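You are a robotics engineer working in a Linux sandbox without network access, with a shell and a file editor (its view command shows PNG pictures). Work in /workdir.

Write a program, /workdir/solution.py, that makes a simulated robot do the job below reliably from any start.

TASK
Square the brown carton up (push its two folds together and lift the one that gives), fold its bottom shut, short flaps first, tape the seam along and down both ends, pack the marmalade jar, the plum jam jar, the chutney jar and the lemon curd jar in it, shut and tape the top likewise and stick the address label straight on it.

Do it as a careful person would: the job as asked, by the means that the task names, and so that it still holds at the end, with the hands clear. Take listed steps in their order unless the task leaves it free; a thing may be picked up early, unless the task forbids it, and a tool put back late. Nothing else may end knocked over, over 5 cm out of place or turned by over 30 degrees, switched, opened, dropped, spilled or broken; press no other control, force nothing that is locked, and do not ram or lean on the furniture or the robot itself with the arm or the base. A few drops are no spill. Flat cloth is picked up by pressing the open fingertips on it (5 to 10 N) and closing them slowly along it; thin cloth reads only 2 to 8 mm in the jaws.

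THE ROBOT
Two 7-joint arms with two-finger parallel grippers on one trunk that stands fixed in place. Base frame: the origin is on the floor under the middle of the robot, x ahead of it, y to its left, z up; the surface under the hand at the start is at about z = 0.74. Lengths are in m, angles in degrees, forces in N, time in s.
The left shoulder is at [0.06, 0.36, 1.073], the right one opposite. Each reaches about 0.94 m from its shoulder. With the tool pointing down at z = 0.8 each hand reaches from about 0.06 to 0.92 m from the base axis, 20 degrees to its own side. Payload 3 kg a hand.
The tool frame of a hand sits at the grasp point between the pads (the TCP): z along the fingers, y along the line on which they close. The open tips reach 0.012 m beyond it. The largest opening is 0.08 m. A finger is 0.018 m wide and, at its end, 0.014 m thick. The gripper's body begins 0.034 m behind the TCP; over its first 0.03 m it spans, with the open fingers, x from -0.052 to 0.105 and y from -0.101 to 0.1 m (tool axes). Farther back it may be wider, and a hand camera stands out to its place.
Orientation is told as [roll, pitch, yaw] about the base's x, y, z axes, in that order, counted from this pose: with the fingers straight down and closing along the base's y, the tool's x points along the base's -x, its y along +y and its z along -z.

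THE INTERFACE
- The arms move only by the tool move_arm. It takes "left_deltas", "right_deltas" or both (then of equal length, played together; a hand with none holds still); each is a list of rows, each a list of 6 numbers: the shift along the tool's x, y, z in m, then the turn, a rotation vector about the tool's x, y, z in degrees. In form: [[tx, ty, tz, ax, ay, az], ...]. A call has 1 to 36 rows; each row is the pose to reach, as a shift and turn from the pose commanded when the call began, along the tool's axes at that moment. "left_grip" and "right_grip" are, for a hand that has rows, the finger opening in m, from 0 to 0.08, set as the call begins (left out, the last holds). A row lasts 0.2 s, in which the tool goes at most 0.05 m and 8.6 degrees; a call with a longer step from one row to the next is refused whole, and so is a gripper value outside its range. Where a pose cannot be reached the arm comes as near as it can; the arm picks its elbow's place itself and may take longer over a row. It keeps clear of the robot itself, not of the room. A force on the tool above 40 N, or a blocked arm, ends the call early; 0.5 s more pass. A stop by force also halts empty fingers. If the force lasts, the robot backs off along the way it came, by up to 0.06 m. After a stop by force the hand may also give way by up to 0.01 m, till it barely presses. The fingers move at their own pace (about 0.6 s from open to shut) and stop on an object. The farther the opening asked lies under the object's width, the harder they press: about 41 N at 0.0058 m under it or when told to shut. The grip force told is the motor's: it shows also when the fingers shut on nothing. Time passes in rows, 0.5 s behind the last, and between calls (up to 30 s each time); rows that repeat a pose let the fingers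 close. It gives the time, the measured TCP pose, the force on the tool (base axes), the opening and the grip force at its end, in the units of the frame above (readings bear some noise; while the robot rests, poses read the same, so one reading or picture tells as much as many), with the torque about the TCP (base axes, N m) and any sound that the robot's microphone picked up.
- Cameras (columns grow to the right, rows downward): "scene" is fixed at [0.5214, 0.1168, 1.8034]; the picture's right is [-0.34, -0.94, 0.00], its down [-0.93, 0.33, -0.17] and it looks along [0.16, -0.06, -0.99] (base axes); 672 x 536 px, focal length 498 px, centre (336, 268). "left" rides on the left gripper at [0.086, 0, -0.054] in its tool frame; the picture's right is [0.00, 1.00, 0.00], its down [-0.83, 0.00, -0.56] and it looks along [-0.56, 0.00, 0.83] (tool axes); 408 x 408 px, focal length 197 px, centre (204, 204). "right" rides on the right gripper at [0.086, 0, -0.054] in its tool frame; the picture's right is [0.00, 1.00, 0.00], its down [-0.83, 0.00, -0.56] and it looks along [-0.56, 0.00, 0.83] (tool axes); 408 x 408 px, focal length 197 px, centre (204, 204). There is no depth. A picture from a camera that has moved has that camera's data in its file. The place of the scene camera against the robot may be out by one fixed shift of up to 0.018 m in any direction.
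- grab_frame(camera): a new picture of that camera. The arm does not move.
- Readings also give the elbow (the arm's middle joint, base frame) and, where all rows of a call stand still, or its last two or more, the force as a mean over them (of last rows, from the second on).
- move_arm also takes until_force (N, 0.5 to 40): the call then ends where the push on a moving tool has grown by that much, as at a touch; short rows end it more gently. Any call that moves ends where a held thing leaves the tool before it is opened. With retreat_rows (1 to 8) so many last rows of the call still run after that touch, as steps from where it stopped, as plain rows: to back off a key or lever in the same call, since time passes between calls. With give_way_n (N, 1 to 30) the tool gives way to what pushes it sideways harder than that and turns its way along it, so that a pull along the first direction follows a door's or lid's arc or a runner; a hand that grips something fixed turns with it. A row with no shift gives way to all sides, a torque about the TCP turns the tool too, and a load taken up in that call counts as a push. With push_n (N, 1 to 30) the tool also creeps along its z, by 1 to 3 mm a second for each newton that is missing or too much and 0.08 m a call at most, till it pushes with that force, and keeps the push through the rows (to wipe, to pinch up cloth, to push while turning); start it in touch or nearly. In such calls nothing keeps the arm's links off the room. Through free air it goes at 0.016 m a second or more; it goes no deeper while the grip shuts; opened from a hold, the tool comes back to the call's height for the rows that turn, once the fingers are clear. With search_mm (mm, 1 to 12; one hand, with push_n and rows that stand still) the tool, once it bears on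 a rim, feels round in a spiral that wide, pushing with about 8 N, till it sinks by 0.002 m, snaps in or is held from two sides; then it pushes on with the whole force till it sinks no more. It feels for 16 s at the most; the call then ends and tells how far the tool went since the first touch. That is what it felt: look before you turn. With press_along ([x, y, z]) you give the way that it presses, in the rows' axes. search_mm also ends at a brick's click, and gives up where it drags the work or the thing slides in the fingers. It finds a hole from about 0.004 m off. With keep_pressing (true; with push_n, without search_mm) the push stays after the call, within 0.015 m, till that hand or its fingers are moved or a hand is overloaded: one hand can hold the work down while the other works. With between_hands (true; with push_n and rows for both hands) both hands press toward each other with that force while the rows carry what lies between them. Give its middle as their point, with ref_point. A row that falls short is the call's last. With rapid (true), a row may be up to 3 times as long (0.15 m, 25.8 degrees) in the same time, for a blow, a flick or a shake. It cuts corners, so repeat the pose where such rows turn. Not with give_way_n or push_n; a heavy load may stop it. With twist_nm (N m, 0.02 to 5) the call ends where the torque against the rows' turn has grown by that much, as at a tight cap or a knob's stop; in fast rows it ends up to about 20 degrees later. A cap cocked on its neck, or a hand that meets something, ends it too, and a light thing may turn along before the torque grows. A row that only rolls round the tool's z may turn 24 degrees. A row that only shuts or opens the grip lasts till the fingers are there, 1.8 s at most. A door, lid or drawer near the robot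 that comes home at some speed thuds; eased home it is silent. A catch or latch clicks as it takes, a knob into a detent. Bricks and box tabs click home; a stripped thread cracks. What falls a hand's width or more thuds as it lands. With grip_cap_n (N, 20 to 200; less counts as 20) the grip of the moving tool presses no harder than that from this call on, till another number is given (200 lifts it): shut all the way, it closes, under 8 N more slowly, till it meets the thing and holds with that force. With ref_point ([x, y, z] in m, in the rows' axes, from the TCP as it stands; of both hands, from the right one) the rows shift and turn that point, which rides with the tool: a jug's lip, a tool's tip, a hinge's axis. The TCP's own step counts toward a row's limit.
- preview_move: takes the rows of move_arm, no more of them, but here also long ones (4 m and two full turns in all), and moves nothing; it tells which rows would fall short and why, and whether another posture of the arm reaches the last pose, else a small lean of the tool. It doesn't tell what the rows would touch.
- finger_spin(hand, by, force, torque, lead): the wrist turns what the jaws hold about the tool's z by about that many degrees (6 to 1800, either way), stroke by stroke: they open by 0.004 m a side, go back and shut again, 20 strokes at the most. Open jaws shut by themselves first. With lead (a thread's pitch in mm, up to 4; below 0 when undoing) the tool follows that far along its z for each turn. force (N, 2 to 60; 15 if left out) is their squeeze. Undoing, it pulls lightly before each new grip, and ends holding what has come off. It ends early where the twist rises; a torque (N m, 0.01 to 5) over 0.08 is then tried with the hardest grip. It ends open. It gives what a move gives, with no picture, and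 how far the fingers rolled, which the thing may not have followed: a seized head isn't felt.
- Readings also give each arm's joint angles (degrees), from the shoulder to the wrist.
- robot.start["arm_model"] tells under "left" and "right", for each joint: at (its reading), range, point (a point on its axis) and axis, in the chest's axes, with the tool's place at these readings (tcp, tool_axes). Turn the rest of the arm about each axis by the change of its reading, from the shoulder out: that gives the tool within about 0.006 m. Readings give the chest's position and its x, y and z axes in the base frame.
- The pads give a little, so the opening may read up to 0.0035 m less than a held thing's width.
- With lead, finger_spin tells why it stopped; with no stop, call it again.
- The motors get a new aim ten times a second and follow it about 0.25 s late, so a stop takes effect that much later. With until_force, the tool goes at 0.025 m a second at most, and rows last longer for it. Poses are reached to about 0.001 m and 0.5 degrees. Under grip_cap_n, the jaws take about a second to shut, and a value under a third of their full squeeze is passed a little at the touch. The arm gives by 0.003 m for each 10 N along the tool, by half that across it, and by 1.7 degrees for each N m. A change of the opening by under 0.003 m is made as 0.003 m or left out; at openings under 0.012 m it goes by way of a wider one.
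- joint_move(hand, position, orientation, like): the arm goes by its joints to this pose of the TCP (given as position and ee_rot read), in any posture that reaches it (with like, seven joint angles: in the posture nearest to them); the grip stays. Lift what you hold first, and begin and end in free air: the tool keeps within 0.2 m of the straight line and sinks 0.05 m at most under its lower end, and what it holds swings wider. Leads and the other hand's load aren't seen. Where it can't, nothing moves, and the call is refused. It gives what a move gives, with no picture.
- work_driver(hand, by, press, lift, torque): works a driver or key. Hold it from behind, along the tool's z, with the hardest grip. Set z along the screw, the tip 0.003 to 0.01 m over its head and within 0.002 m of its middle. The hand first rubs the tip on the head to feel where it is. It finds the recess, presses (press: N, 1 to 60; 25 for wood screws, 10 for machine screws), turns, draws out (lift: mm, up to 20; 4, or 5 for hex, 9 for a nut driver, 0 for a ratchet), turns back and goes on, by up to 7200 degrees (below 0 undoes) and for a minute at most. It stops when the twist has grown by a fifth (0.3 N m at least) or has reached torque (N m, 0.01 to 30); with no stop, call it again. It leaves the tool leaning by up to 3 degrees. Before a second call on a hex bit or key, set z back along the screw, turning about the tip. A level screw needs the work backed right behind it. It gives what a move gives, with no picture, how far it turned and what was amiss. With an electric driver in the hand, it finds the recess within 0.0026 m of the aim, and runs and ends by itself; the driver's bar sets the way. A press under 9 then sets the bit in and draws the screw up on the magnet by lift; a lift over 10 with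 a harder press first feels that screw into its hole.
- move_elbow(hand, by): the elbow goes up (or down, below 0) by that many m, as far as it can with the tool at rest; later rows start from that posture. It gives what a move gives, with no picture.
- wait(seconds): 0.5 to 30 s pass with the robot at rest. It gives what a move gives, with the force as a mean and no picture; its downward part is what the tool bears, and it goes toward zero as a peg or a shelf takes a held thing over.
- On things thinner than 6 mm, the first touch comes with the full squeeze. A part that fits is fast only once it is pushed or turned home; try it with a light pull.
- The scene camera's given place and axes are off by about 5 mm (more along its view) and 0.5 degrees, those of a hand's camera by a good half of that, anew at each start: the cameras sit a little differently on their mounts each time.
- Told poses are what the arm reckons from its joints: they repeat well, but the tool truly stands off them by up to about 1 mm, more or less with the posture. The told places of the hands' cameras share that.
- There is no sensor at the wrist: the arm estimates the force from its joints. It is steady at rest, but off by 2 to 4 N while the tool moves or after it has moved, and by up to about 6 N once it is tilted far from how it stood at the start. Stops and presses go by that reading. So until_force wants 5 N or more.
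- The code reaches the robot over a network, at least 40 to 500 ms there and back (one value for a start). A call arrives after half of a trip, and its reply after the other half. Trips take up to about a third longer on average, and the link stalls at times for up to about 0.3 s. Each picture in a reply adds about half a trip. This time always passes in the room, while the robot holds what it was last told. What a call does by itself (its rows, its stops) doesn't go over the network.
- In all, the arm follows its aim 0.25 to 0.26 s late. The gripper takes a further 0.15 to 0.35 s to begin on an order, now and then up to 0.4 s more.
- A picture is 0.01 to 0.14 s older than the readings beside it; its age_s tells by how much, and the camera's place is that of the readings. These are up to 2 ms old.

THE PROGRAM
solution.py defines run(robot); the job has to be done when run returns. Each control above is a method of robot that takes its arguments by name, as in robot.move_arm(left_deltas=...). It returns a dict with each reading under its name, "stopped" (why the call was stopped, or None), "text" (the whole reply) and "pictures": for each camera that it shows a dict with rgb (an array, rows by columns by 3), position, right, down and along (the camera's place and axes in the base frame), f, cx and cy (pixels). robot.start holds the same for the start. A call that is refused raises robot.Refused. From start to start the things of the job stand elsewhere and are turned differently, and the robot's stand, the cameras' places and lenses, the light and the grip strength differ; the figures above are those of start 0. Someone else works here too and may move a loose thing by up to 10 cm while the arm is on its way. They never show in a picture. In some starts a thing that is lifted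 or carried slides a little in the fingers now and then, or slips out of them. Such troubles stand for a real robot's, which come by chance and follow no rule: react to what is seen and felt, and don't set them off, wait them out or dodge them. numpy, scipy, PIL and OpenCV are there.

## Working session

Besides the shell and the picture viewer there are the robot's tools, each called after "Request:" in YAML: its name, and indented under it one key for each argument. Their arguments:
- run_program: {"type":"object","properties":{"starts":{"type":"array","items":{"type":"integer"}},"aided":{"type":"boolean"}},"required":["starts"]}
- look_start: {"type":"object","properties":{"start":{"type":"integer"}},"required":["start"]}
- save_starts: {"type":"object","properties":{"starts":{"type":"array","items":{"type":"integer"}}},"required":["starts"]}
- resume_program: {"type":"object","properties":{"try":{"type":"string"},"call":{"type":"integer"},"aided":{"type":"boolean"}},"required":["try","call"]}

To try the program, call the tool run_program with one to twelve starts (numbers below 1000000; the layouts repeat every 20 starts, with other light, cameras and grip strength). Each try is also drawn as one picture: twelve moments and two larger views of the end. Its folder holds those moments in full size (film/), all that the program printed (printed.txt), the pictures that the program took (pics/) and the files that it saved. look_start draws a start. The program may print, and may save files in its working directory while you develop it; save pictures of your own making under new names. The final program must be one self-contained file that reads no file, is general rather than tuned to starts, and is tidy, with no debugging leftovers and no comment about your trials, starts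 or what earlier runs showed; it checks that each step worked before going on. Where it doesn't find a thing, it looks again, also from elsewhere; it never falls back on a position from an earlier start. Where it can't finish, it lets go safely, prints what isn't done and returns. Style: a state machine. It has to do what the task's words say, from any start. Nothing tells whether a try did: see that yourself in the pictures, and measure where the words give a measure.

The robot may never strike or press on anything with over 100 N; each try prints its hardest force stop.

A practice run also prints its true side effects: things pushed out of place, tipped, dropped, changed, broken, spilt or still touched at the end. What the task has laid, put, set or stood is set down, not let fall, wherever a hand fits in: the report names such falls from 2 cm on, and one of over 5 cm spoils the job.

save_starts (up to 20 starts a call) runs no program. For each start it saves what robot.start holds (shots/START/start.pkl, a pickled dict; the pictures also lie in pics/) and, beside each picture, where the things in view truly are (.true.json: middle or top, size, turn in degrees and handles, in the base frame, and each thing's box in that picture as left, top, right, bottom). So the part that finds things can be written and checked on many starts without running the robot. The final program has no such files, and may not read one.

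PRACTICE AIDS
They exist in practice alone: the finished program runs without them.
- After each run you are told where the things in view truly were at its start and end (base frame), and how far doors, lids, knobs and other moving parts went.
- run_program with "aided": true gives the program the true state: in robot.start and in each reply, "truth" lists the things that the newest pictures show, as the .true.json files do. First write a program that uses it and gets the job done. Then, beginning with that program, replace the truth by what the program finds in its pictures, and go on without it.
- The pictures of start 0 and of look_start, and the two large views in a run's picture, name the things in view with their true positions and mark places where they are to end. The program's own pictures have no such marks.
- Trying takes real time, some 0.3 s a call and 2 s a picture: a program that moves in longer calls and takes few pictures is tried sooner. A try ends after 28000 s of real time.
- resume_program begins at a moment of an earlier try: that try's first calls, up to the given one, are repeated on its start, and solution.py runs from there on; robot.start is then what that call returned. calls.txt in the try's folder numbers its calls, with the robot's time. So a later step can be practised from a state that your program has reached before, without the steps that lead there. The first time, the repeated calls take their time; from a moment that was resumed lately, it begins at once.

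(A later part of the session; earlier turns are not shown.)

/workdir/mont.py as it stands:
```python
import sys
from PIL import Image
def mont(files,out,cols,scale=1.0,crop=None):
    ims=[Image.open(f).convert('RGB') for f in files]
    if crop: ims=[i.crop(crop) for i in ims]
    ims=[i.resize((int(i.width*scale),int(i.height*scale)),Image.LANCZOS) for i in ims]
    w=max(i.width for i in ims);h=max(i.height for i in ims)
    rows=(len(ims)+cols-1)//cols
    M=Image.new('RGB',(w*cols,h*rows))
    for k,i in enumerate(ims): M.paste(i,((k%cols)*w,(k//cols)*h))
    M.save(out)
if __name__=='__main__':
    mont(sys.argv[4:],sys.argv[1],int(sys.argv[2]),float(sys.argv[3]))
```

View /workdir/v/a.png

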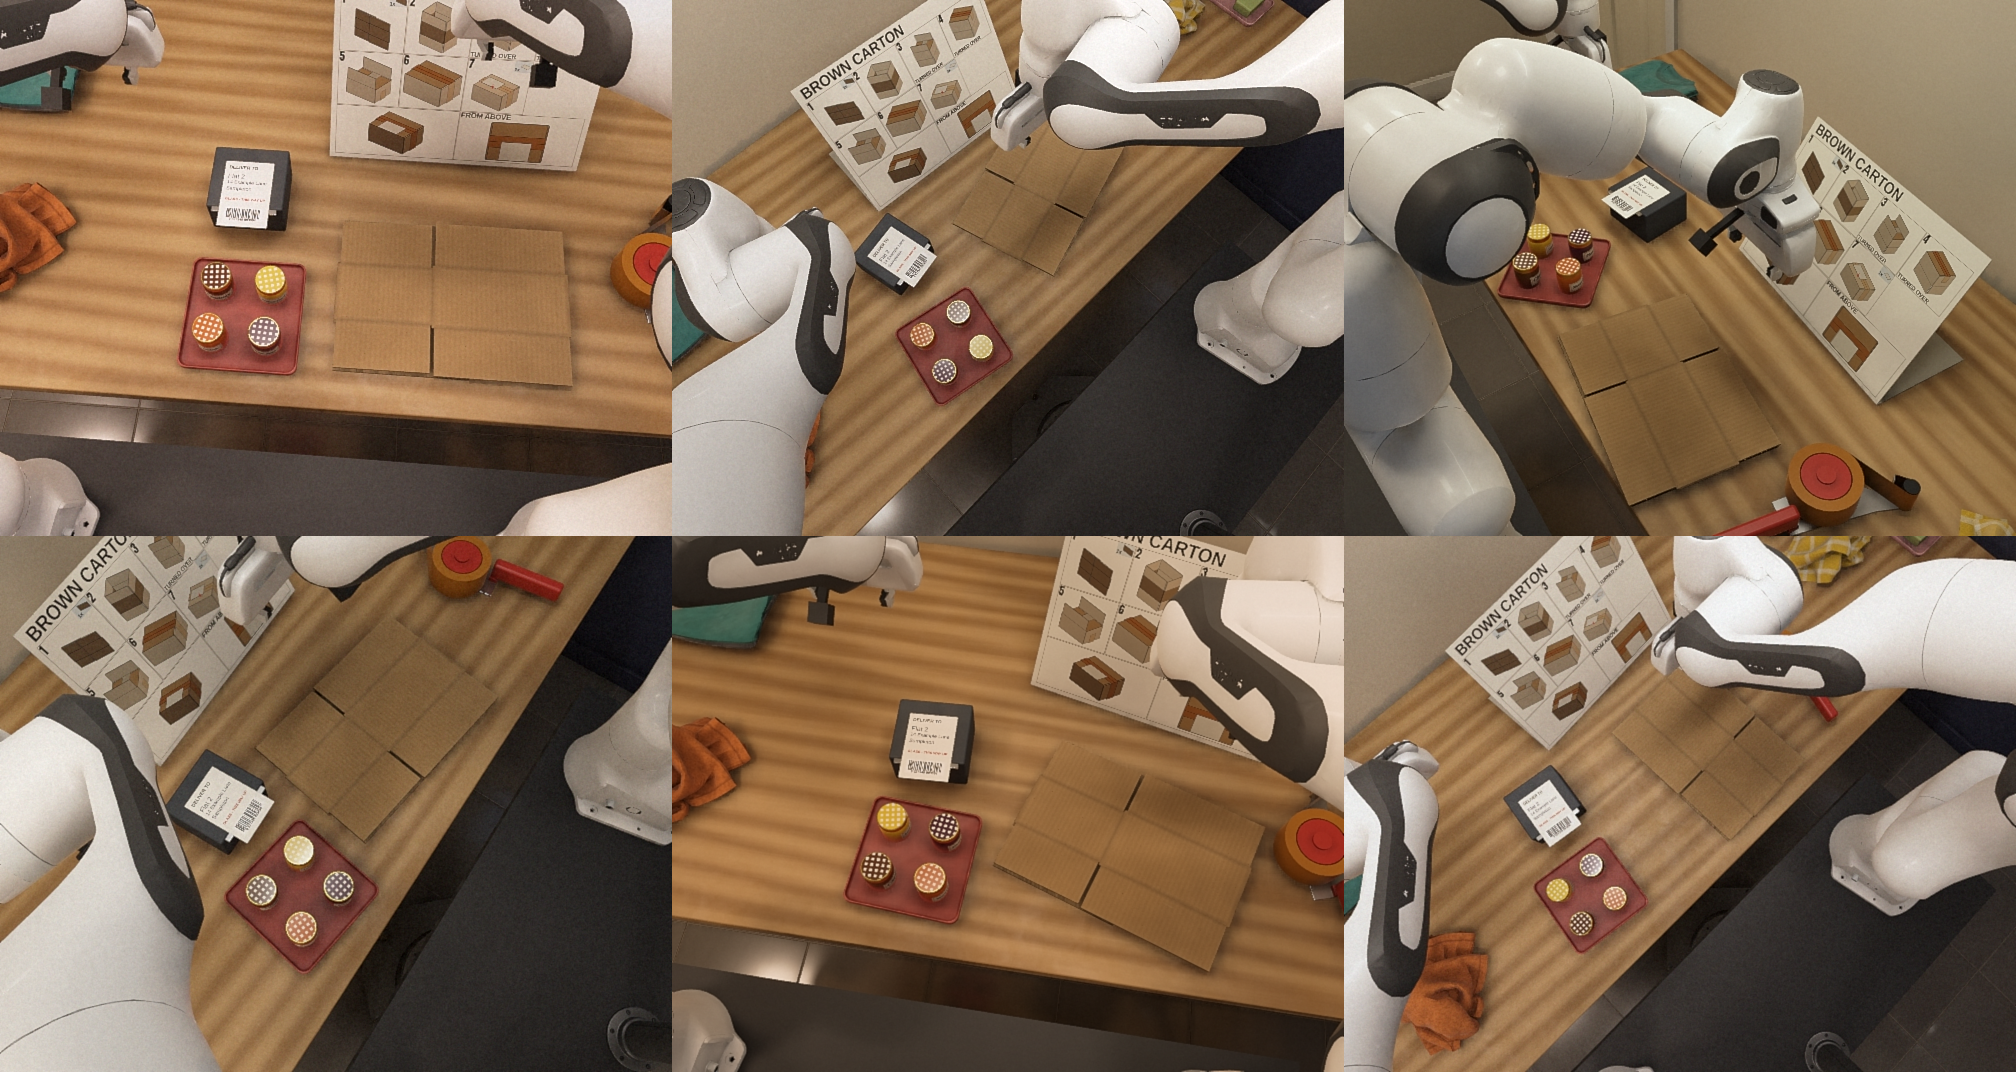

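View /workdir/v/b.png

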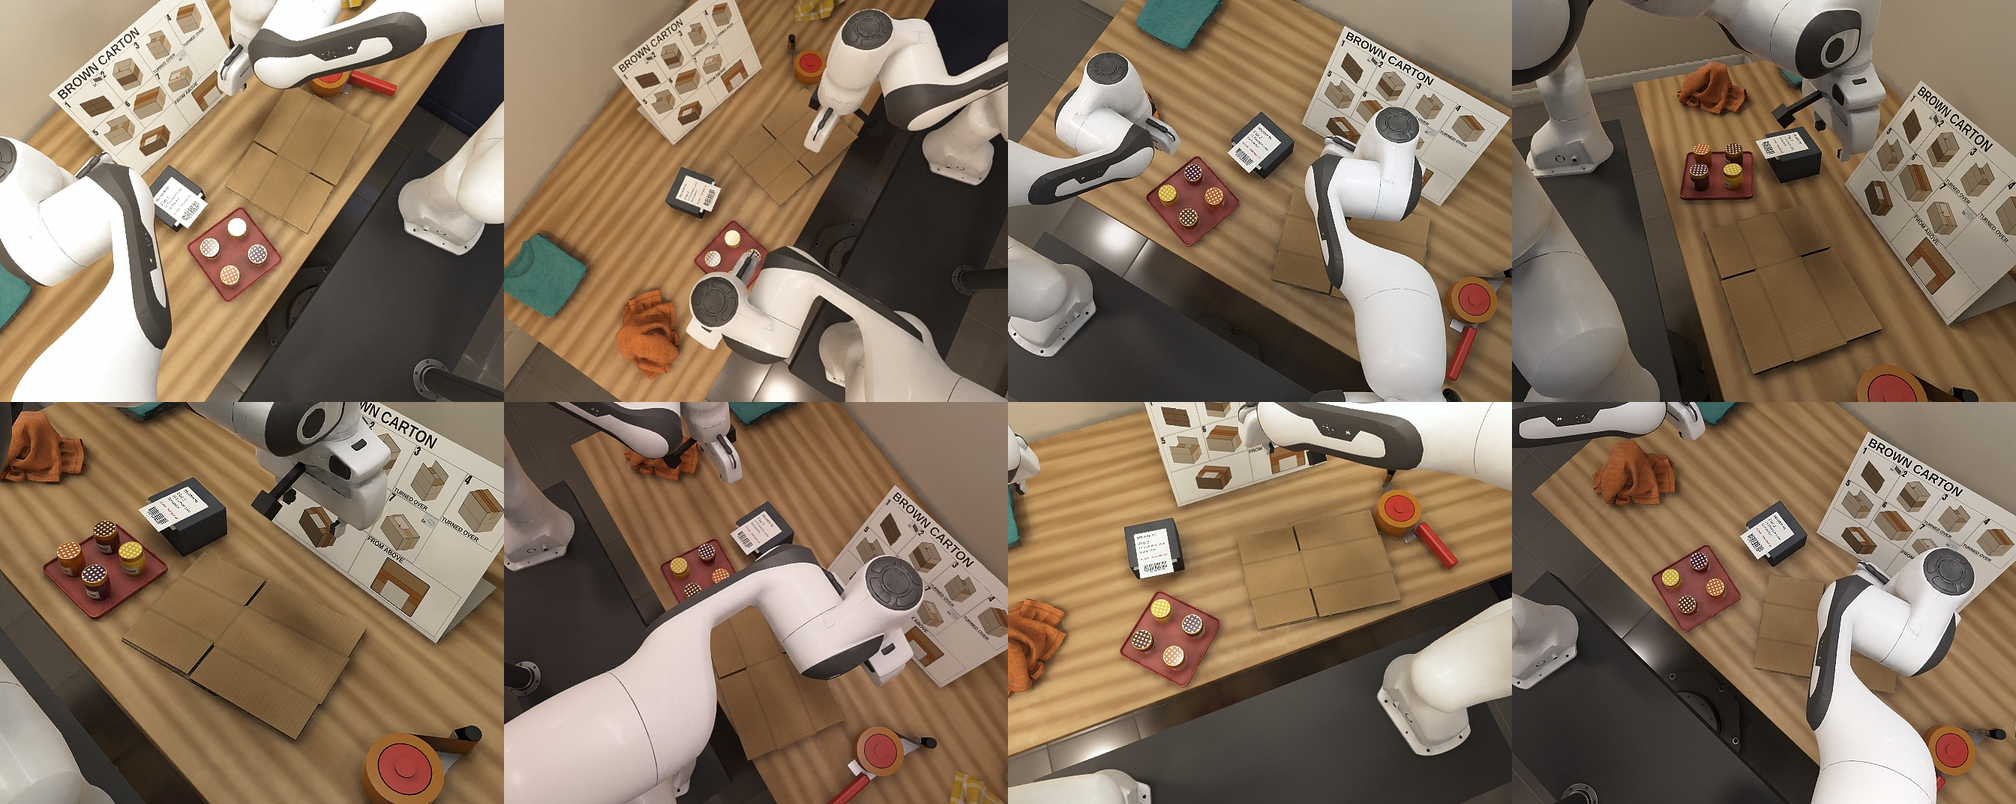

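```bash
cd /workdir; cat > lib.py <<'E'
import numpy as np, math, json
from scipy.spatial.transform import Rotation as Rot, Slerp
from PIL import Image
R0=np.diag([-1.,1.,-1.])
def rpy(r=0,p=0,y=0): return Rot.from_euler('xyz',[r,p,y],degrees=True).as_matrix()@R0
def to_rpy(R): return Rot.from_matrix(R@R0.T).as_euler('xyz',degrees=True)
def V(*a): return np.array(a,float)
def unit(v): v=np.asarray(v,float); return v/np.linalg.norm(v)
def rot(axis,deg): return Rot.from_rotvec(unit(axis)*math.radians(deg)).as_matrix()
def frame(z,y=None,x=None):
    z=unit(z)
    if y is not None:
        y=unit(np.asarray(y,float)-z*np.dot(y,z)); x=np.cross(y,z)
    else:
        x=unit(np.asarray(x,float)-z*np.dot(x,z)); y=np.cross(z,x)
    return np.column_stack([x,y,z])
def ang(Ra,Rb): return math.degrees(Rot.from_matrix(Ra.T@Rb).magnitude())
class Bot:
    def __init__(s,robot):
        s.r=robot; s.last=robot.start; s.cmd={}; s.n=0
        for h in('left','right'): s.sync(h)
    def pose(s,h): return V(*s.last[h+'_position']),rpy(*s.last[h+'_ee_rot'])
    def sync(s,h): s.cmd[h]=s.pose(h)
    def force(s,h): return V(*s.last[h+'_ft_force'])
    def gap(s,h): return s.last[h+'_finger_gap']
    def path(s,start,wps,v,w):
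        out=[];p0,Ra=start
        for p1,Rb in wps:
            p1=np.asarray(p1,float)
            if Rb is None: Rb=Ra
            n=max(1,math.ceil(np.linalg.norm(p1-p0)/v-1e-6),math.ceil(ang(Ra,Rb)/w-1e-6))
            rv=Rot.from_matrix(Ra.T@Rb).as_rotvec()
            for i in range(1,n+1):
                out.append((p0+(p1-p0)*i/n,Ra@Rot.from_rotvec(rv*i/n).as_matrix()))
            p0,Ra=p1,Rb
        return out
    def rows(s,h,poses):
        p0,Ra=s.cmd[h]
        return [[float(x) for x in list(Ra.T@(p-p0))+list(Rot.from_matrix(Ra.T@R).as_rotvec(degrees=True))] for p,R in poses]
    def play(s,plan,grips=None,**kw):
        n=max(len(v) for v in plan.values())
        plan={h:v+[v[-1]]*(n-len(v)) for h,v in plan.items()}
        for i in range(0,n,36):
            a={h+'_deltas':s.rows(h,v[i:i+36]) for h,v in plan.items()}
            if grips and i==0:
                for h,g in grips.items():
                    if g is not None: a[h+'_grip']=g
            s.last=s.r.move_arm(**a,**kw)
            if s.last['stopped']:
                print('STOP',s.last['stopped'])
                for h in plan: s.sync(h)
                return s.last
            for h,v in plan.items():
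                s.cmd[h]=v[i:i+36][-1]
                p,R=s.pose(h); e=np.linalg.norm(p-s.cmd[h][0]); a=ang(R,s.cmd[h][1])
                if e>0.004 or a>2: print('  off',h,round(e,4),round(a,1))
        return s.last
    def go(s,h,*wps,grip=None,v=0.045,w=8,**kw):
        return s.play({h:s.path(s.cmd[h],wps,v,w)},{h:grip},**kw)
    def go2(s,L,R,gl=None,gr=None,v=0.045,w=8,**kw):
        return s.play({'left':s.path(s.cmd['left'],L,v,w),'right':s.path(s.cmd['right'],R,v,w)},{'left':gl,'right':gr},**kw)
    def grip(s,h,g,n=3,**kw):
        return s.play({h:[s.cmd[h]]*n},{h:g},**kw)
    def jm(s,h,p,R,**kw):
        s.last=s.r.joint_move(hand=h,position=[float(x) for x in p],orientation=[float(x) for x in to_rpy(R)],**kw); s.sync(h); return s.last
    def snap(s,cam,name=None):
        r=s.r.grab_frame(camera=cam); pic=r['pictures'][cam]
        s.truth=r.get('truth')
        if name:
            Image.fromarray(np.asarray(pic['rgb'],np.uint8)).save(name+'.png')
            json.dump({k:np.asarray(v).tolist() for k,v in pic.items() if k!='rgb'},open(name+'.json','w'))
        return pic
    def show(s,tag=''):
        l=s.last
        for h in('left','right'):
            print(tag,h[0],'t',l['t'],l[h+'_position'],l[h+'_ee_rot'],'F',l[h+'_ft_force'],'gap',l[h+'_finger_gap'],l[h+'_grasp_force'],'q',l[h+'_joint angles'])
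CAM=V(0.086,0,-0.054); CAMDIR=unit([-0.56,0,0.83])
def look_pose(target,dist,R):
    return np.asarray(target,float)-R@CAMDIR*dist-R@CAM,R
E
cat > solution.py <<'E'
import sys,os
sys.path.insert(0,'/workdir')
from lib import *
def run(robot):
    print(os.getcwd(), os.listdir('.'))
    b=Bot(robot)
    print(robot.start.get('truth'))
    b.go('left',([0.45,0.35,1.1],rpy()))
    b.go('right',look_pose([0.76,-0.215,0.873],0.3,rpy(0,-15,0)))
    print(b.last['text']); print(b.last.keys(), b.last['pictures'].keys())
    b.snap('right','leaf')
    b.go('right',look_pose([0.76,-0.215,0.80],0.2,rpy(0,-15,0)))
    b.snap('right','leaf2')
    b.go('right',([0.45,-0.3,1.05],rpy()),look_pose([0.44,-0.535,0.77],0.25,rpy(0,34,0)))
    b.show()
    b.snap('right','gun1'); print(b.truth)
    b.go('right',look_pose([0.53,-0.535,0.77],0.16,rpy(0,0,0)))
    b.snap('right','gun2')
    b.go('right',([0.5,-0.45,1.0],rpy(0,0,-90)),look_pose([0.5,-0.535,0.77],0.22,rpy(0,-15,-90)))
    b.snap('right','gun3');b.show()
    b.go('right',([0.5,-0.5,1.05],rpy(0,0,0)),([0.5,-0.6,1.0],rpy(0,0,90)),look_pose([0.5,-0.535,0.77],0.22,rpy(0,-15,90)))
    b.snap('right','gun4');b.show()
    b.go('left',look_pose([0.54,0.115,0.815],0.18,rpy(0,0,0)))
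    b.snap('left','lab1');b.show()
    b.snap('scene','sc')
E
```

```text
(no output)
```

Request:
run_program:
  starts: [6]
  aided: true

```text
start 6: the program ran to its end; ended at 26 s after 16 calls; force stops 0; side effects: none; picture: runs/002_start6/film.png
truly, at the start (base frame, m): marmalade jar middle [0.324, 0.146, 0.771], turned -102.0 degrees; brown carton inside top [0.37, -0.14, 0.818], turned -90.0 degrees; plum jam jar middle [0.324, 0.064, 0.771], turned -93.0 degrees; chutney jar middle [0.406, 0.146, 0.771], turned -84.0 degrees; lemon curd jar middle [0.406, 0.064, 0.771], turned -75.0 degrees; address label middle [0.539, 0.115, 0.815], turned -90.0 degrees; carton leaflet middle [0.76, -0.215, 0.873], turned -90.0 degrees; label feeder middle [0.565, 0.115, 0.777], turned -90.0 degrees; brown carton back top flap middle [0.504, -0.29, 0.751], turned to 0.0 degrees (shut 90.0, open 0.0); brown carton front top flap middle [0.504, -0.14, 0.742], turned to 0.0 degrees (shut 90.0, open 0.0); brown carton left top flap middle [0.5, -0.11, 0.748], turned to 0.0 degrees (shut 90.0, open 0.0); orange t-shirt middle [0.458, 0.514, 0.772], its own corners (two of the hem, then the upper outer ends) [[0.371, 0.507, 0.742], [0.444, 0.519, 0.741], [0.504, 0.416, 0.741], [0.4, 0.59, 0.741]], the middle of its top edge [0.546, 0.491, 0.742], 21% lying open; brown carton back wall middle [0.415, -0.29, 0.751], turned to 178.0 degrees (shut 90.0, open 0.0); brown carton left wall middle [0.415, -0.11, 0.748], turned to 2.0 degrees (shut 90.0, open 0.0); red tray middle [0.365, 0.105, 0.746], turned -90.0 degrees; red tape gun middle [0.44, -0.535, 0.769], turned 10.0 degrees
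truly, at the end (base frame, m): brown carton middle [0.415, -0.14, 0.742], turned -90.0 degrees; marmalade jar middle [0.324, 0.146, 0.771], turned -102.0 degrees; brown carton inside top [0.37, -0.14, 0.818], turned -90.0 degrees; plum jam jar middle [0.324, 0.064, 0.771], turned -93.0 degrees; chutney jar middle [0.406, 0.146, 0.771], turned -84.0 degrees; lemon curd jar middle [0.406, 0.064, 0.771], turned -75.0 degrees; address label middle [0.539, 0.115, 0.815], turned -90.0 degrees; label feeder middle [0.565, 0.115, 0.777], turned -90.0 degrees; red tape gun middle [0.44, -0.535, 0.769], turned 10.0 degrees; red tray middle [0.365, 0.105, 0.746], turned -90.0 degrees; yellow tea towel middle [0.588, -0.787, 0.768], its own corners [[0.585, -0.83, 0.741], [0.556, -0.908, 0.741], [0.638, -0.792, 0.741], [0.634, -0.652, 0.741]], 19% lying open; brown carton left top flap middle [0.5, -0.11, 0.748], turned to 0.0 degrees (shut 90.0, open 0.0); brown carton left wall middle [0.415, -0.11, 0.748], turned to 2.0 degrees (shut 90.0, open 0.0); brown carton front top flap middle [0.504, -0.14, 0.742], turned to 0.0 degrees (shut 90.0, open 0.0); brown carton right wall middle [0.415, -0.32, 0.744], turned to 2.0 degrees (shut 90.0, open 0.0); brown carton left bottom flap middle [0.33, -0.11, 0.748], turned to 0.0 degrees (shut 90.0, open 0.0)
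truly, parts that move: brown carton back top flap turns from 90 (shut) to 0 (open) degrees: 0 at the start, 0 to 0 on the way, 0 at the end; brown carton front top flap turns from 90 (shut) to 0 (open) degrees: 0 at the start, 0 to 0 on the way, 0 at the end; brown carton left top flap turns from 90 (shut) to 0 (open) degrees: 0 at the start, 0 to 0 on the way, 0 at the end; brown carton back wall turns from 90 (shut) to 0 (open) degrees: 178 at the start, 178 to 178 on the way, 178 at the end; brown carton left wall turns from 90 (shut) to 0 (open) degrees: 2 at the start, 2 to 2 on the way, 2 at the end; brown carton back bottom flap turns from 90 (shut) to 0 (open) degrees: 0 at the start, 0 to 0 on the way, 0 at the end; brown carton left bottom flap turns from 90 (shut) to 0 (open) degrees: 0 at the start, 0 to 0 on the way, 0 at the end; brown carton right top flap turns from 90 (shut) to 0 (open) degrees: -0 at the start, -0 to -0 on the way, -0 at the end
ow': 2.0, 'shut_open': [90.0, 0.0]}, {'name': 'brown carton back top flap', 'centre': [0.504, -0.29, 0.751], 'handles': [[0.534, -0.29, 0.751]], 'moves': 'turns', 'axis': [0.0, 1.0, 0.0], 'pivot': [0.466, -0.29, 0.751], 'now': 0.0, 'shut_open': [90.0, 0.0]}, {'name': 'brown carton back wall', 'centre': [0.415, -0.29, 0.751], 'moves': 'turns', 'axis': [-1.0, 0.0, 0.0], 'pivot': [0.415, -0.395, 0.749], 'now': 178.0, 'shut_open': [90.0, 0.0]}, {'name': 'yellow tea towel', 'centre': [0.588, -0.787, 0.768], 'corners': [[0.533, -0.716, 0.763], [0.556, -0.908, 0.741], [0.682, -0.785, 0.755], [0.634, -0.652, 0.741]], 'top_z': 0.82, 'own_corners': [[0.585, -0.83, 0.741], [0.556, -0.908, 0.741], [0.638, -0.792, 0.741], [0.634, -0.652, 0.741]], 'lies_open': 0.19}, {'name': 'brown carton right bottom flap', 'centre': [0.33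, -0.32, 0.744], 'handles': [[0.3, -0.296, 0.744]], 'moves': 'turns', 'axis': [0.0, 1.0, -0.03], 'pivot': [0.368, -0.32, 0.744], 'now': -0.0, 'shut_open': [90.0, 0.0]}, {'name': 'brown carton back bottom flap', 'centre': [0.326, -0.29, 0.751], 'handles': [[0.297, -0.324, 0.751]], 'moves': 'turns', 'axis': [0.0, -1.0, 0.0], 'pivot': [0.364, -0.29, 0.751], 'now': 0.0, 'shut_open': [90.0, 0.0]}, {'name': 'orange t-shirt', 'centre': [0.458, 0.514, 0.772], 'corners': [[0.352, 0.515, 0.75], [0.503, 0.398, 0.75], [0.567, 0.492, 0.742], [0.384, 0.613, 0.743]], 'top_z': 0.85, 'own_corners': [[0.371, 0.507, 0.742], [0.444, 0.519, 0.741], [0.504, 0.416, 0.741], [0.4, 0.59, 0.741]], 'lies_open': 0.21, 'neck': [0.546, 0.491, 0.742]}, {'name': 'label feeder', 'centre': [0.565, 0.115, 0.777], 'size': [0.12, 0.118, 0.075], 'yaw': -90.0, 'tilt': 0, 'foot_top_z': [0.74, 0.815]}]
 l t 15.8 [0.4511, 0.3497, 1.1004] [0.0, 0.0, 0.1] F [0.8, 0.6, -0.5] gap 0.0801 0.1 q [2.7, -28.9, -1.0, 143.1, -0.6, 65.8, 2.1]
 r t 15.8 [0.499, -0.4658, 0.885] [0.1, -14.8, -90.1] F [1.2, -0.2, 0.8] gap 0.0801 0.1 q [-8.3, 3.3, -3.5, 147.2, -29.7, 29.7, 104.2]
 l t 22.6 [0.4516, 0.3493, 1.1001] [0.0, 0.0, 0.1] F [1.2, -0.1, -0.3] gap 0.0801 0.0 q [2.7, -28.9, -1.0, 143.1, -0.5, 65.8, 2.1]
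 r t 22.6 [0.4997, -0.6046, 0.8838] [-0.1, -15.1, 90.1] F [1.8, 0.9, 0.8] gap 0.0801 0.0 q [-5.5, 15.0, -26.7, 129.9, 26.6, 48.1, -142.0]
 l t 25.4 [0.5266, 0.1137, 0.9109] [0.1, 0.1, 0.0] F [-0.5, -0.2, 1.2] gap 0.0801 0.2 q [13.4, 10.6, 14.3, 131.6, -4.3, 38.3, 30.9]
 r t 25.4 [0.4993, -0.6048, 0.8843] [-0.1, -15.0, 90.1] F [1.8, 0.4, 0.0] gap 0.0801 0.0 q [-5.5, 14.9, -26.7, 130.0, 26.5, 48.0, -141.9]
```

```bash
cd /workdir; ls -R runs/002_start6 | head -80; cut -c1-300 runs/002_start6/printed.txt | head -40; cat runs/002_start6/calls.txt | cut -c1-200
```

```text
runs/002_start6:
calls.txt
film
film.png
gun1.json
gun1.png
gun2.json
gun2.png
gun3.json
gun3.png
gun4.json
gun4.png
lab1.json
lab1.png
leaf.json
leaf.png
leaf2.json
leaf2.png
pics
printed.txt
sc.json
sc.png
solution.py

runs/002_start6/film:
00_0s.png
01_0s.png
02_5s.png
03_5s.png
04_12s.png
05_12s.png
06_23s.png
07_23s.png
08_26s.png
09_26s.png
10_26s.png
11_26s.png

runs/002_start6/pics:
000_left.json
000_left.png
000_right.json
000_right.png
000_scene.json
000_scene.png
003_right.json
003_right.png
006_right.json
006_right.png
008_right.json
008_right.png
011_right.json
011_right.png
013_right.json
013_right.png
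016_right.json
016_right.png
018_left.json
018_left.png
019_scene.json
019_scene.png
/workdir/runs/002_start6 ['.link', 'solution.py', 'printed.txt', 'pics']
[{'name': 'marmalade jar', 'centre': [0.324, 0.146, 0.771], 'size': [0.047, 0.047, 0.054], 'yaw': -102.0, 'tilt': 0, 'foot_top_z': [0.744, 0.798]}, {'name': 'brown carton inside', 'top': [0.37, -0.14, 0.818], 'size': [0.198, 0.138], 'yaw': -90.0}, {'name': 'plum jam jar', 'centre': [0.324, 0.064, 0.
t: 3.4
left_position: [0.451, 0.3496, 1.0997]
left_ee_rot: [0.0, 0.0, 0.1]
left_ft_force: [0.5, 0.6, -0.6]
left_ft_torque: [-0.07, -0.09, -0.02]
left_finger_gap: 0.0801
left_grasp_force: 0.0
left_joint angles: [2.7, -28.9, -1.1, 143.2, -0.6, 65.8, 2.0]
left_elbow: [-0.0199, 0.365, 1.3889]
right_position: [0.6306, -0.2154, 1.0403]
right_ee_rot: [0.2, -14.8, -0.3]
right_ft_force: [-0.8, -0.3, 0.8]
right_ft_torque: [-0.05, -0.07, -0.26]
right_finger_gap: 0.0801
right_grasp_force: 0.1
right_joint angles: [8.1, 2.5, 6.8, 124.6, -6.4, 38.8, 19.6]
right_elbow: [0.1528, -0.3371, 1.385]
right joints allow a turn about the tool's z of: [100.0, -220.0]
chest position: [-0.0001, 0.0001, 1.073]
chest axes: [[1.0, 0.0, 0.0001], [0.0, 1.0, 0.0001], [-0.0001, -0.0001, 1.0]]
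dict_keys(['stopped', 'text', 't', 'left_position', 'left_ee_rot', 'left_ft_force', 'left_ft_torque', 'left_finger_gap', 'left_grasp_force', 'left_joint angles', 'left_elbow', 'right_position', 'right_ee_rot', 'right_ft_force', 'right_ft_torque', 'right_finger_gap', 'right_grasp_force', 'right_joint
 l t 9.4 [0.4512, 0.3499, 1.1004] [0.0, 0.0, 0.1] F [0.9, 1.1, -1.1] gap 0.0801 0.1 q [2.7, -28.9, -1.0, 143.1, -0.6, 65.8, 2.1]
 r t 9.4 [0.4802, -0.5367, 0.9277] [0.2, 34.2, 0.1] F [1.4, -0.7, 0.6] gap 0.0801 0.0 q [-8.7, 15.0, -10.3, 119.9, -8.2, 78.1, -15.4]
[{'name': 'marmalade jar', 'centre': [0.324, 0.146, 0.771], 'size': [0.047, 0.047, 0.054], 'yaw': -102.0, 'tilt': 0, 'foot_top_z': [0.744, 0.798]}, {'name': 'brown carton inside', 'top': [0.37, -0.14, 0.818], 'size': [0.198, 0.138], 'yaw': -90.0}, {'name': 'plum jam jar', 'centre': [0.324, 0.064, 0.
 l t 15.8 [0.4511, 0.3497, 1.1004] [0.0, 0.0, 0.1] F [0.8, 0.6, -0.5] gap 0.0801 0.1 q [2.7, -28.9, -1.0, 143.1, -0.6, 65.8, 2.1]
 r t 15.8 [0.499, -0.4658, 0.885] [0.1, -14.8, -90.1] F [1.2, -0.2, 0.8] gap 0.0801 0.1 q [-8.3, 3.3, -3.5, 147.2, -29.7, 29.7, 104.2]
 l t 22.6 [0.4516, 0.3493, 1.1001] [0.0, 0.0, 0.1] F [1.2, -0.1, -0.3] gap 0.0801 0.0 q [2.7, -28.9, -1.0, 143.1, -0.5, 65.8, 2.1]
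 r t 22.6 [0.4997, -0.6046, 0.8838] [-0.1, -15.1, 90.1] F [1.8, 0.9, 0.8] gap 0.0801 0.0 q [-5.5, 15.0, -26.7, 129.9, 26.6, 48.1, -142.0]
 l t 25.4 [0.5266, 0.1137, 0.9109] [0.1, 0.1, 0.0] F [-0.5, -0.2, 1.2] gap 0.0801 0.2 q [13.4, 10.6, 14.3, 131.6, -4.3, 38.3, 30.9]
 r t 25.4 [0.4993, -0.6048, 0.8843] [-0.1, -15.0, 90.1] F [1.8, 0.4, 0.0] gap 0.0801 0.0 q [-5.5, 14.9, -26.7, 130.0, 26.5, 48.0, -141.9]
1 2.3 s move_arm
2 3.4 s move_arm
3 3.7 s grab_frame
4 5.5 s move_arm
5 5.7 s grab_frame
6 9.4 s move_arm
7 9.6 s grab_frame
8 11.6 s move_arm
9 11.9 s grab_frame
10 15.8 s move_arm
11 16.1 s grab_frame
12 22.6 s move_arm
13 22.9 s grab_frame
14 25.4 s move_arm
15 25.7 s grab_frame
16 26.2 s grab_frame
```

```bash
cd /workdir; python3 mont.py v/a.png 2 2.2 runs/002_start6/{gun1,gun2,gun3,gun4}.png;  python3 mont.py v/b.png 3 1.7 runs/002_start6/{leaf,leaf2,lab1}.png
```

```text
(no output)
```

View /workdir/v/a.png

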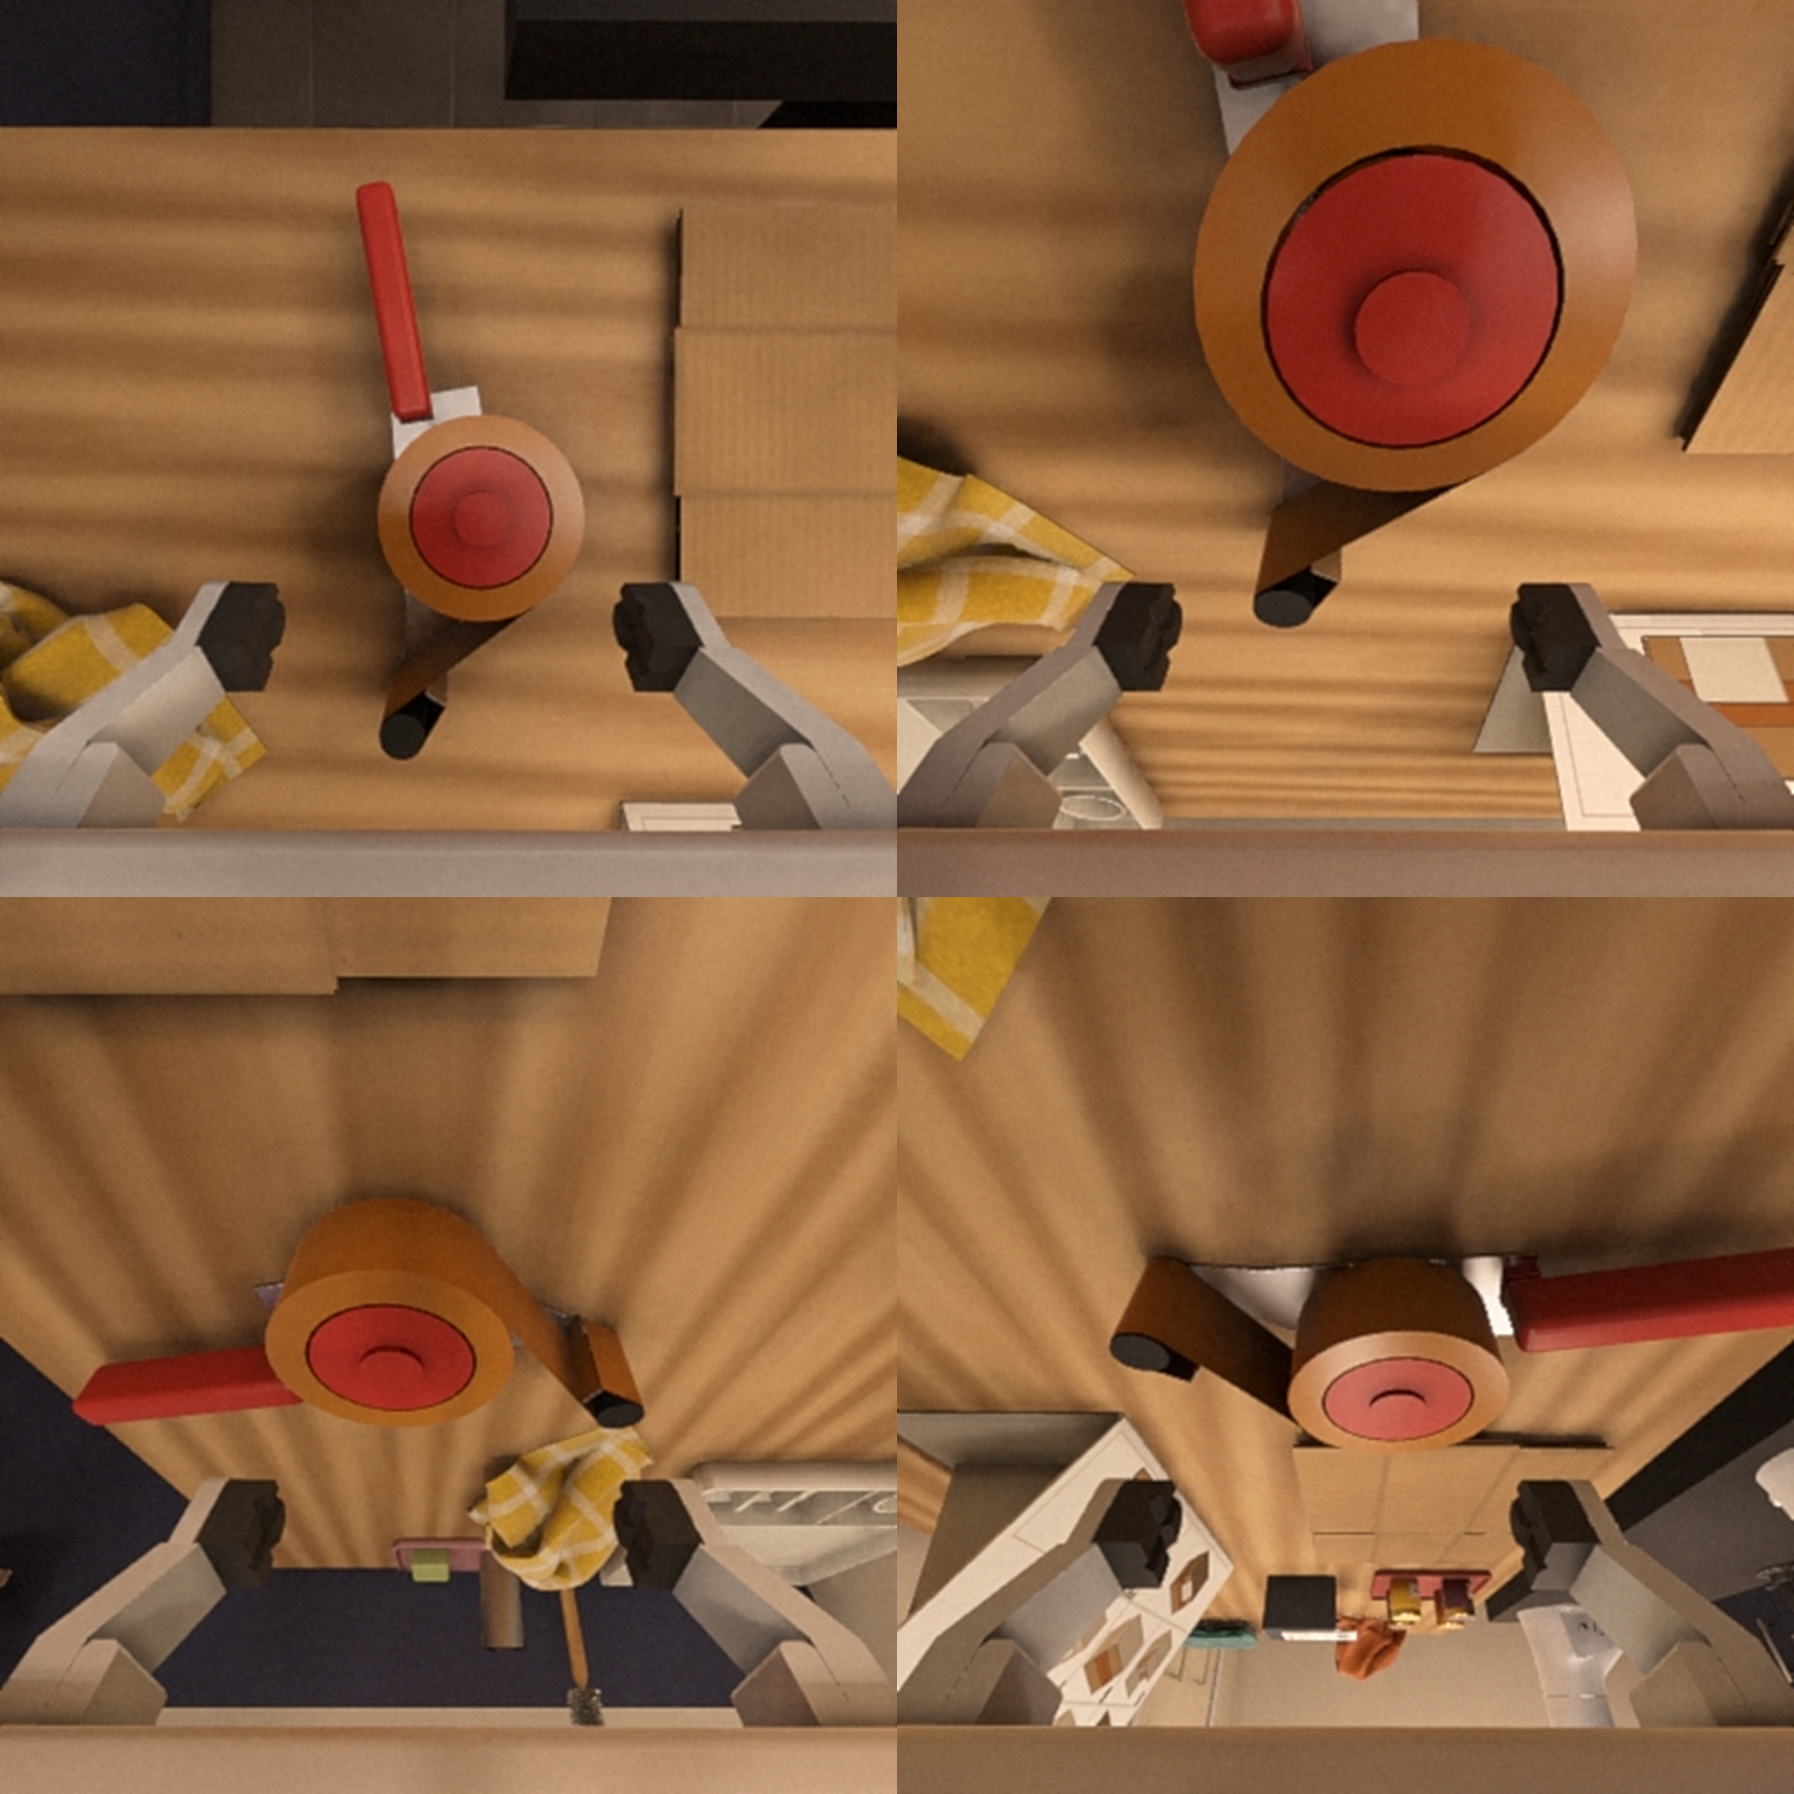

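View /workdir/v/b.png

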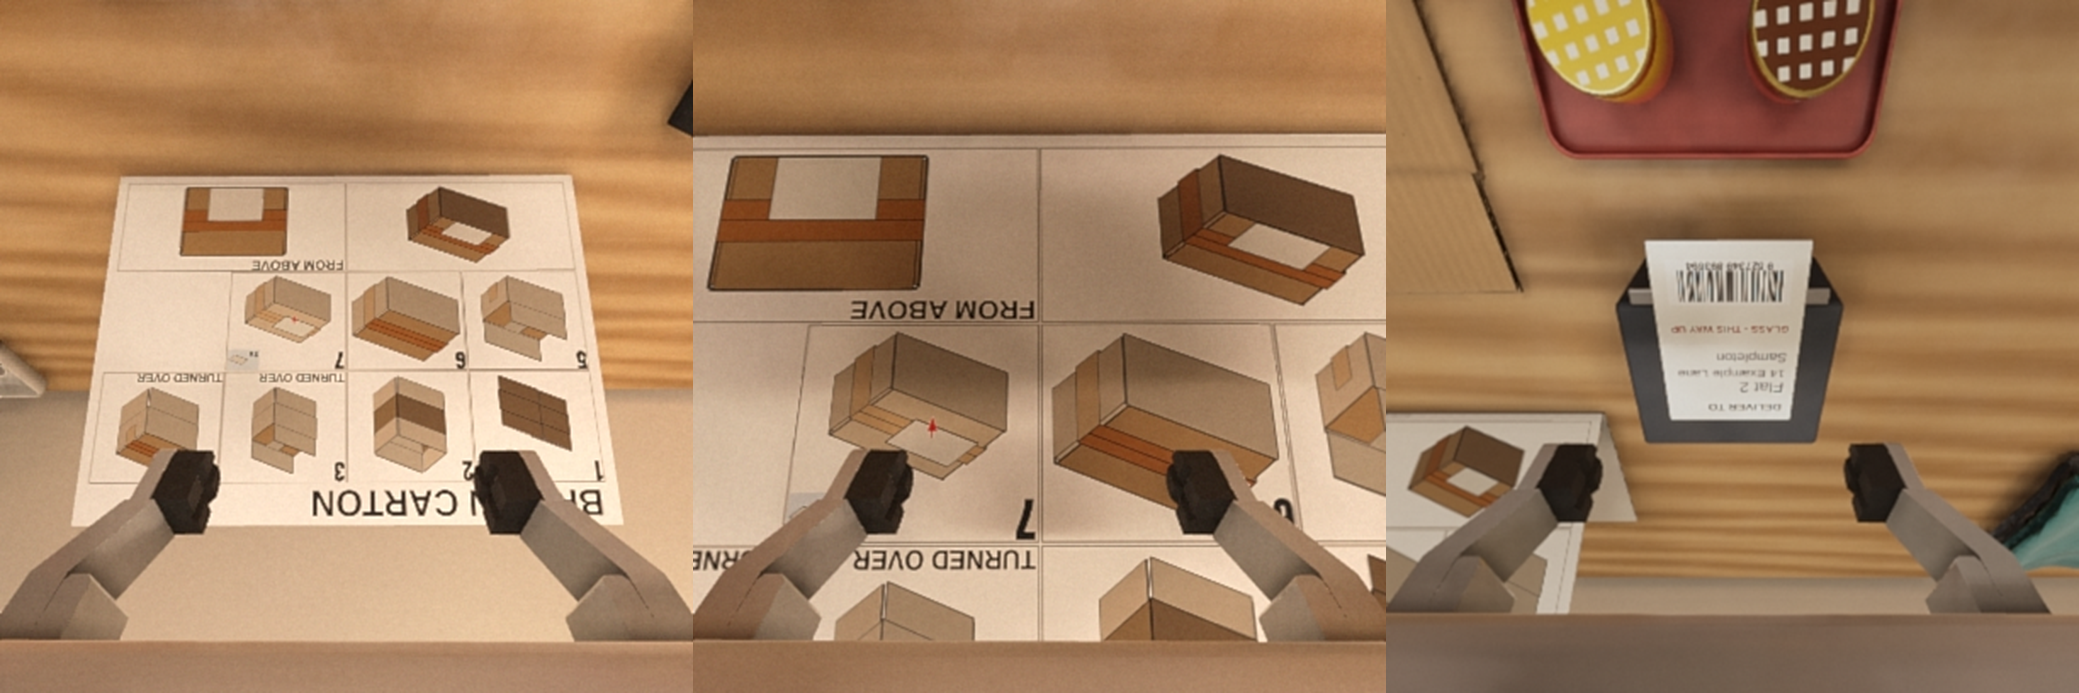

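View /workdir/runs/002_start6/film.png

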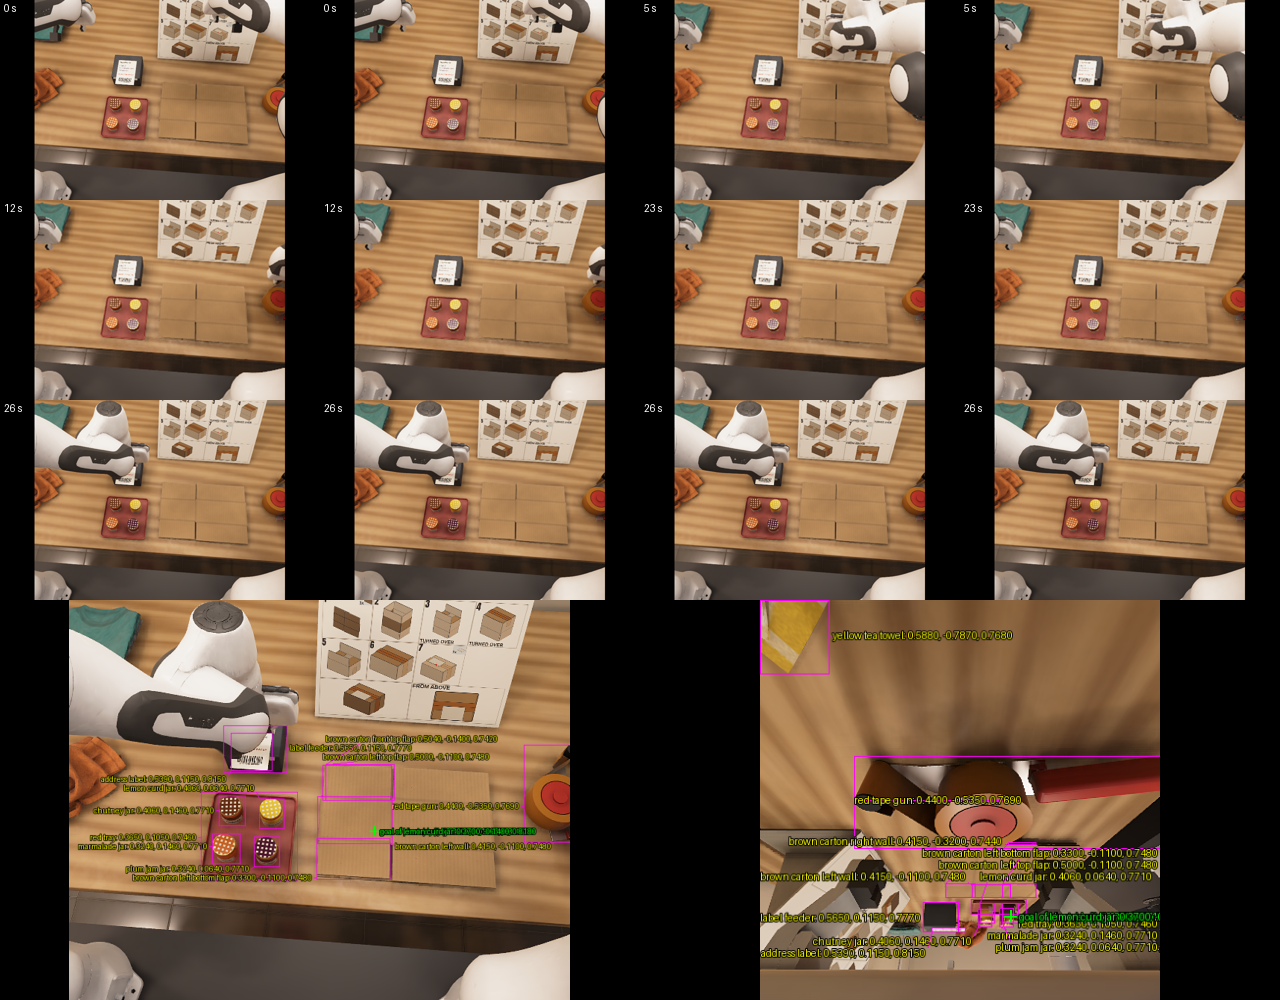

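```bash
cd /workdir; cat > solution.py <<'E'
import sys,os,time
sys.path.insert(0,'/workdir')
from lib import *
def run(robot):
    t0=time.time()
    b=Bot(robot)
    # left camera looks along -y, horizontal
    RL=frame(z=rot([1,0,0],0)@unit([0,-0.83,-0.56]),x=[0,0.56,-0.83])
    print(RL@CAMDIR)
    b.go('left',([0.45,0.25,1.1],rpy(0,0,-90)),([0.45,0.15,1.1],RL))
    b.go('right',([0.45,-0.2,1.03],rpy()),grip=0.0)
    b.snap('left','h1'); b.show()
    b.go('right',([0.45,-0.07,1.03],rpy(0,0,90)))
    b.snap('left','h2'); b.show()
    b.go('right',([0.45,-0.07,1.03],rpy(0,0,90)),grip=0.08)
    b.grip('right',0.08)
    b.snap('left','h3'); b.show()
    # gun nose closeups
    b.go('right',([0.5,-0.5,1.0],rpy(0,0,0)),look_pose([0.585,-0.53,0.79],0.13,rpy(0,34,0)))
    b.snap('right','g1')
    b.go('right',([0.5,-0.5,1.0],rpy(0,0,0)),look_pose([0.585,-0.53,0.77],0.15,rpy(0,0,-90)))
    b.snap('right','g2')
    b.go('right',([0.5,-0.5,1.0],rpy(0,0,0)),([0.5,-0.5,1.0],rpy(0,0,90)),look_pose([0.585,-0.53,0.77],0.15,rpy(0,10,90)))
    b.snap('right','g3')
    print('real',time.time()-t0)
E
```

```text
(no output)
```

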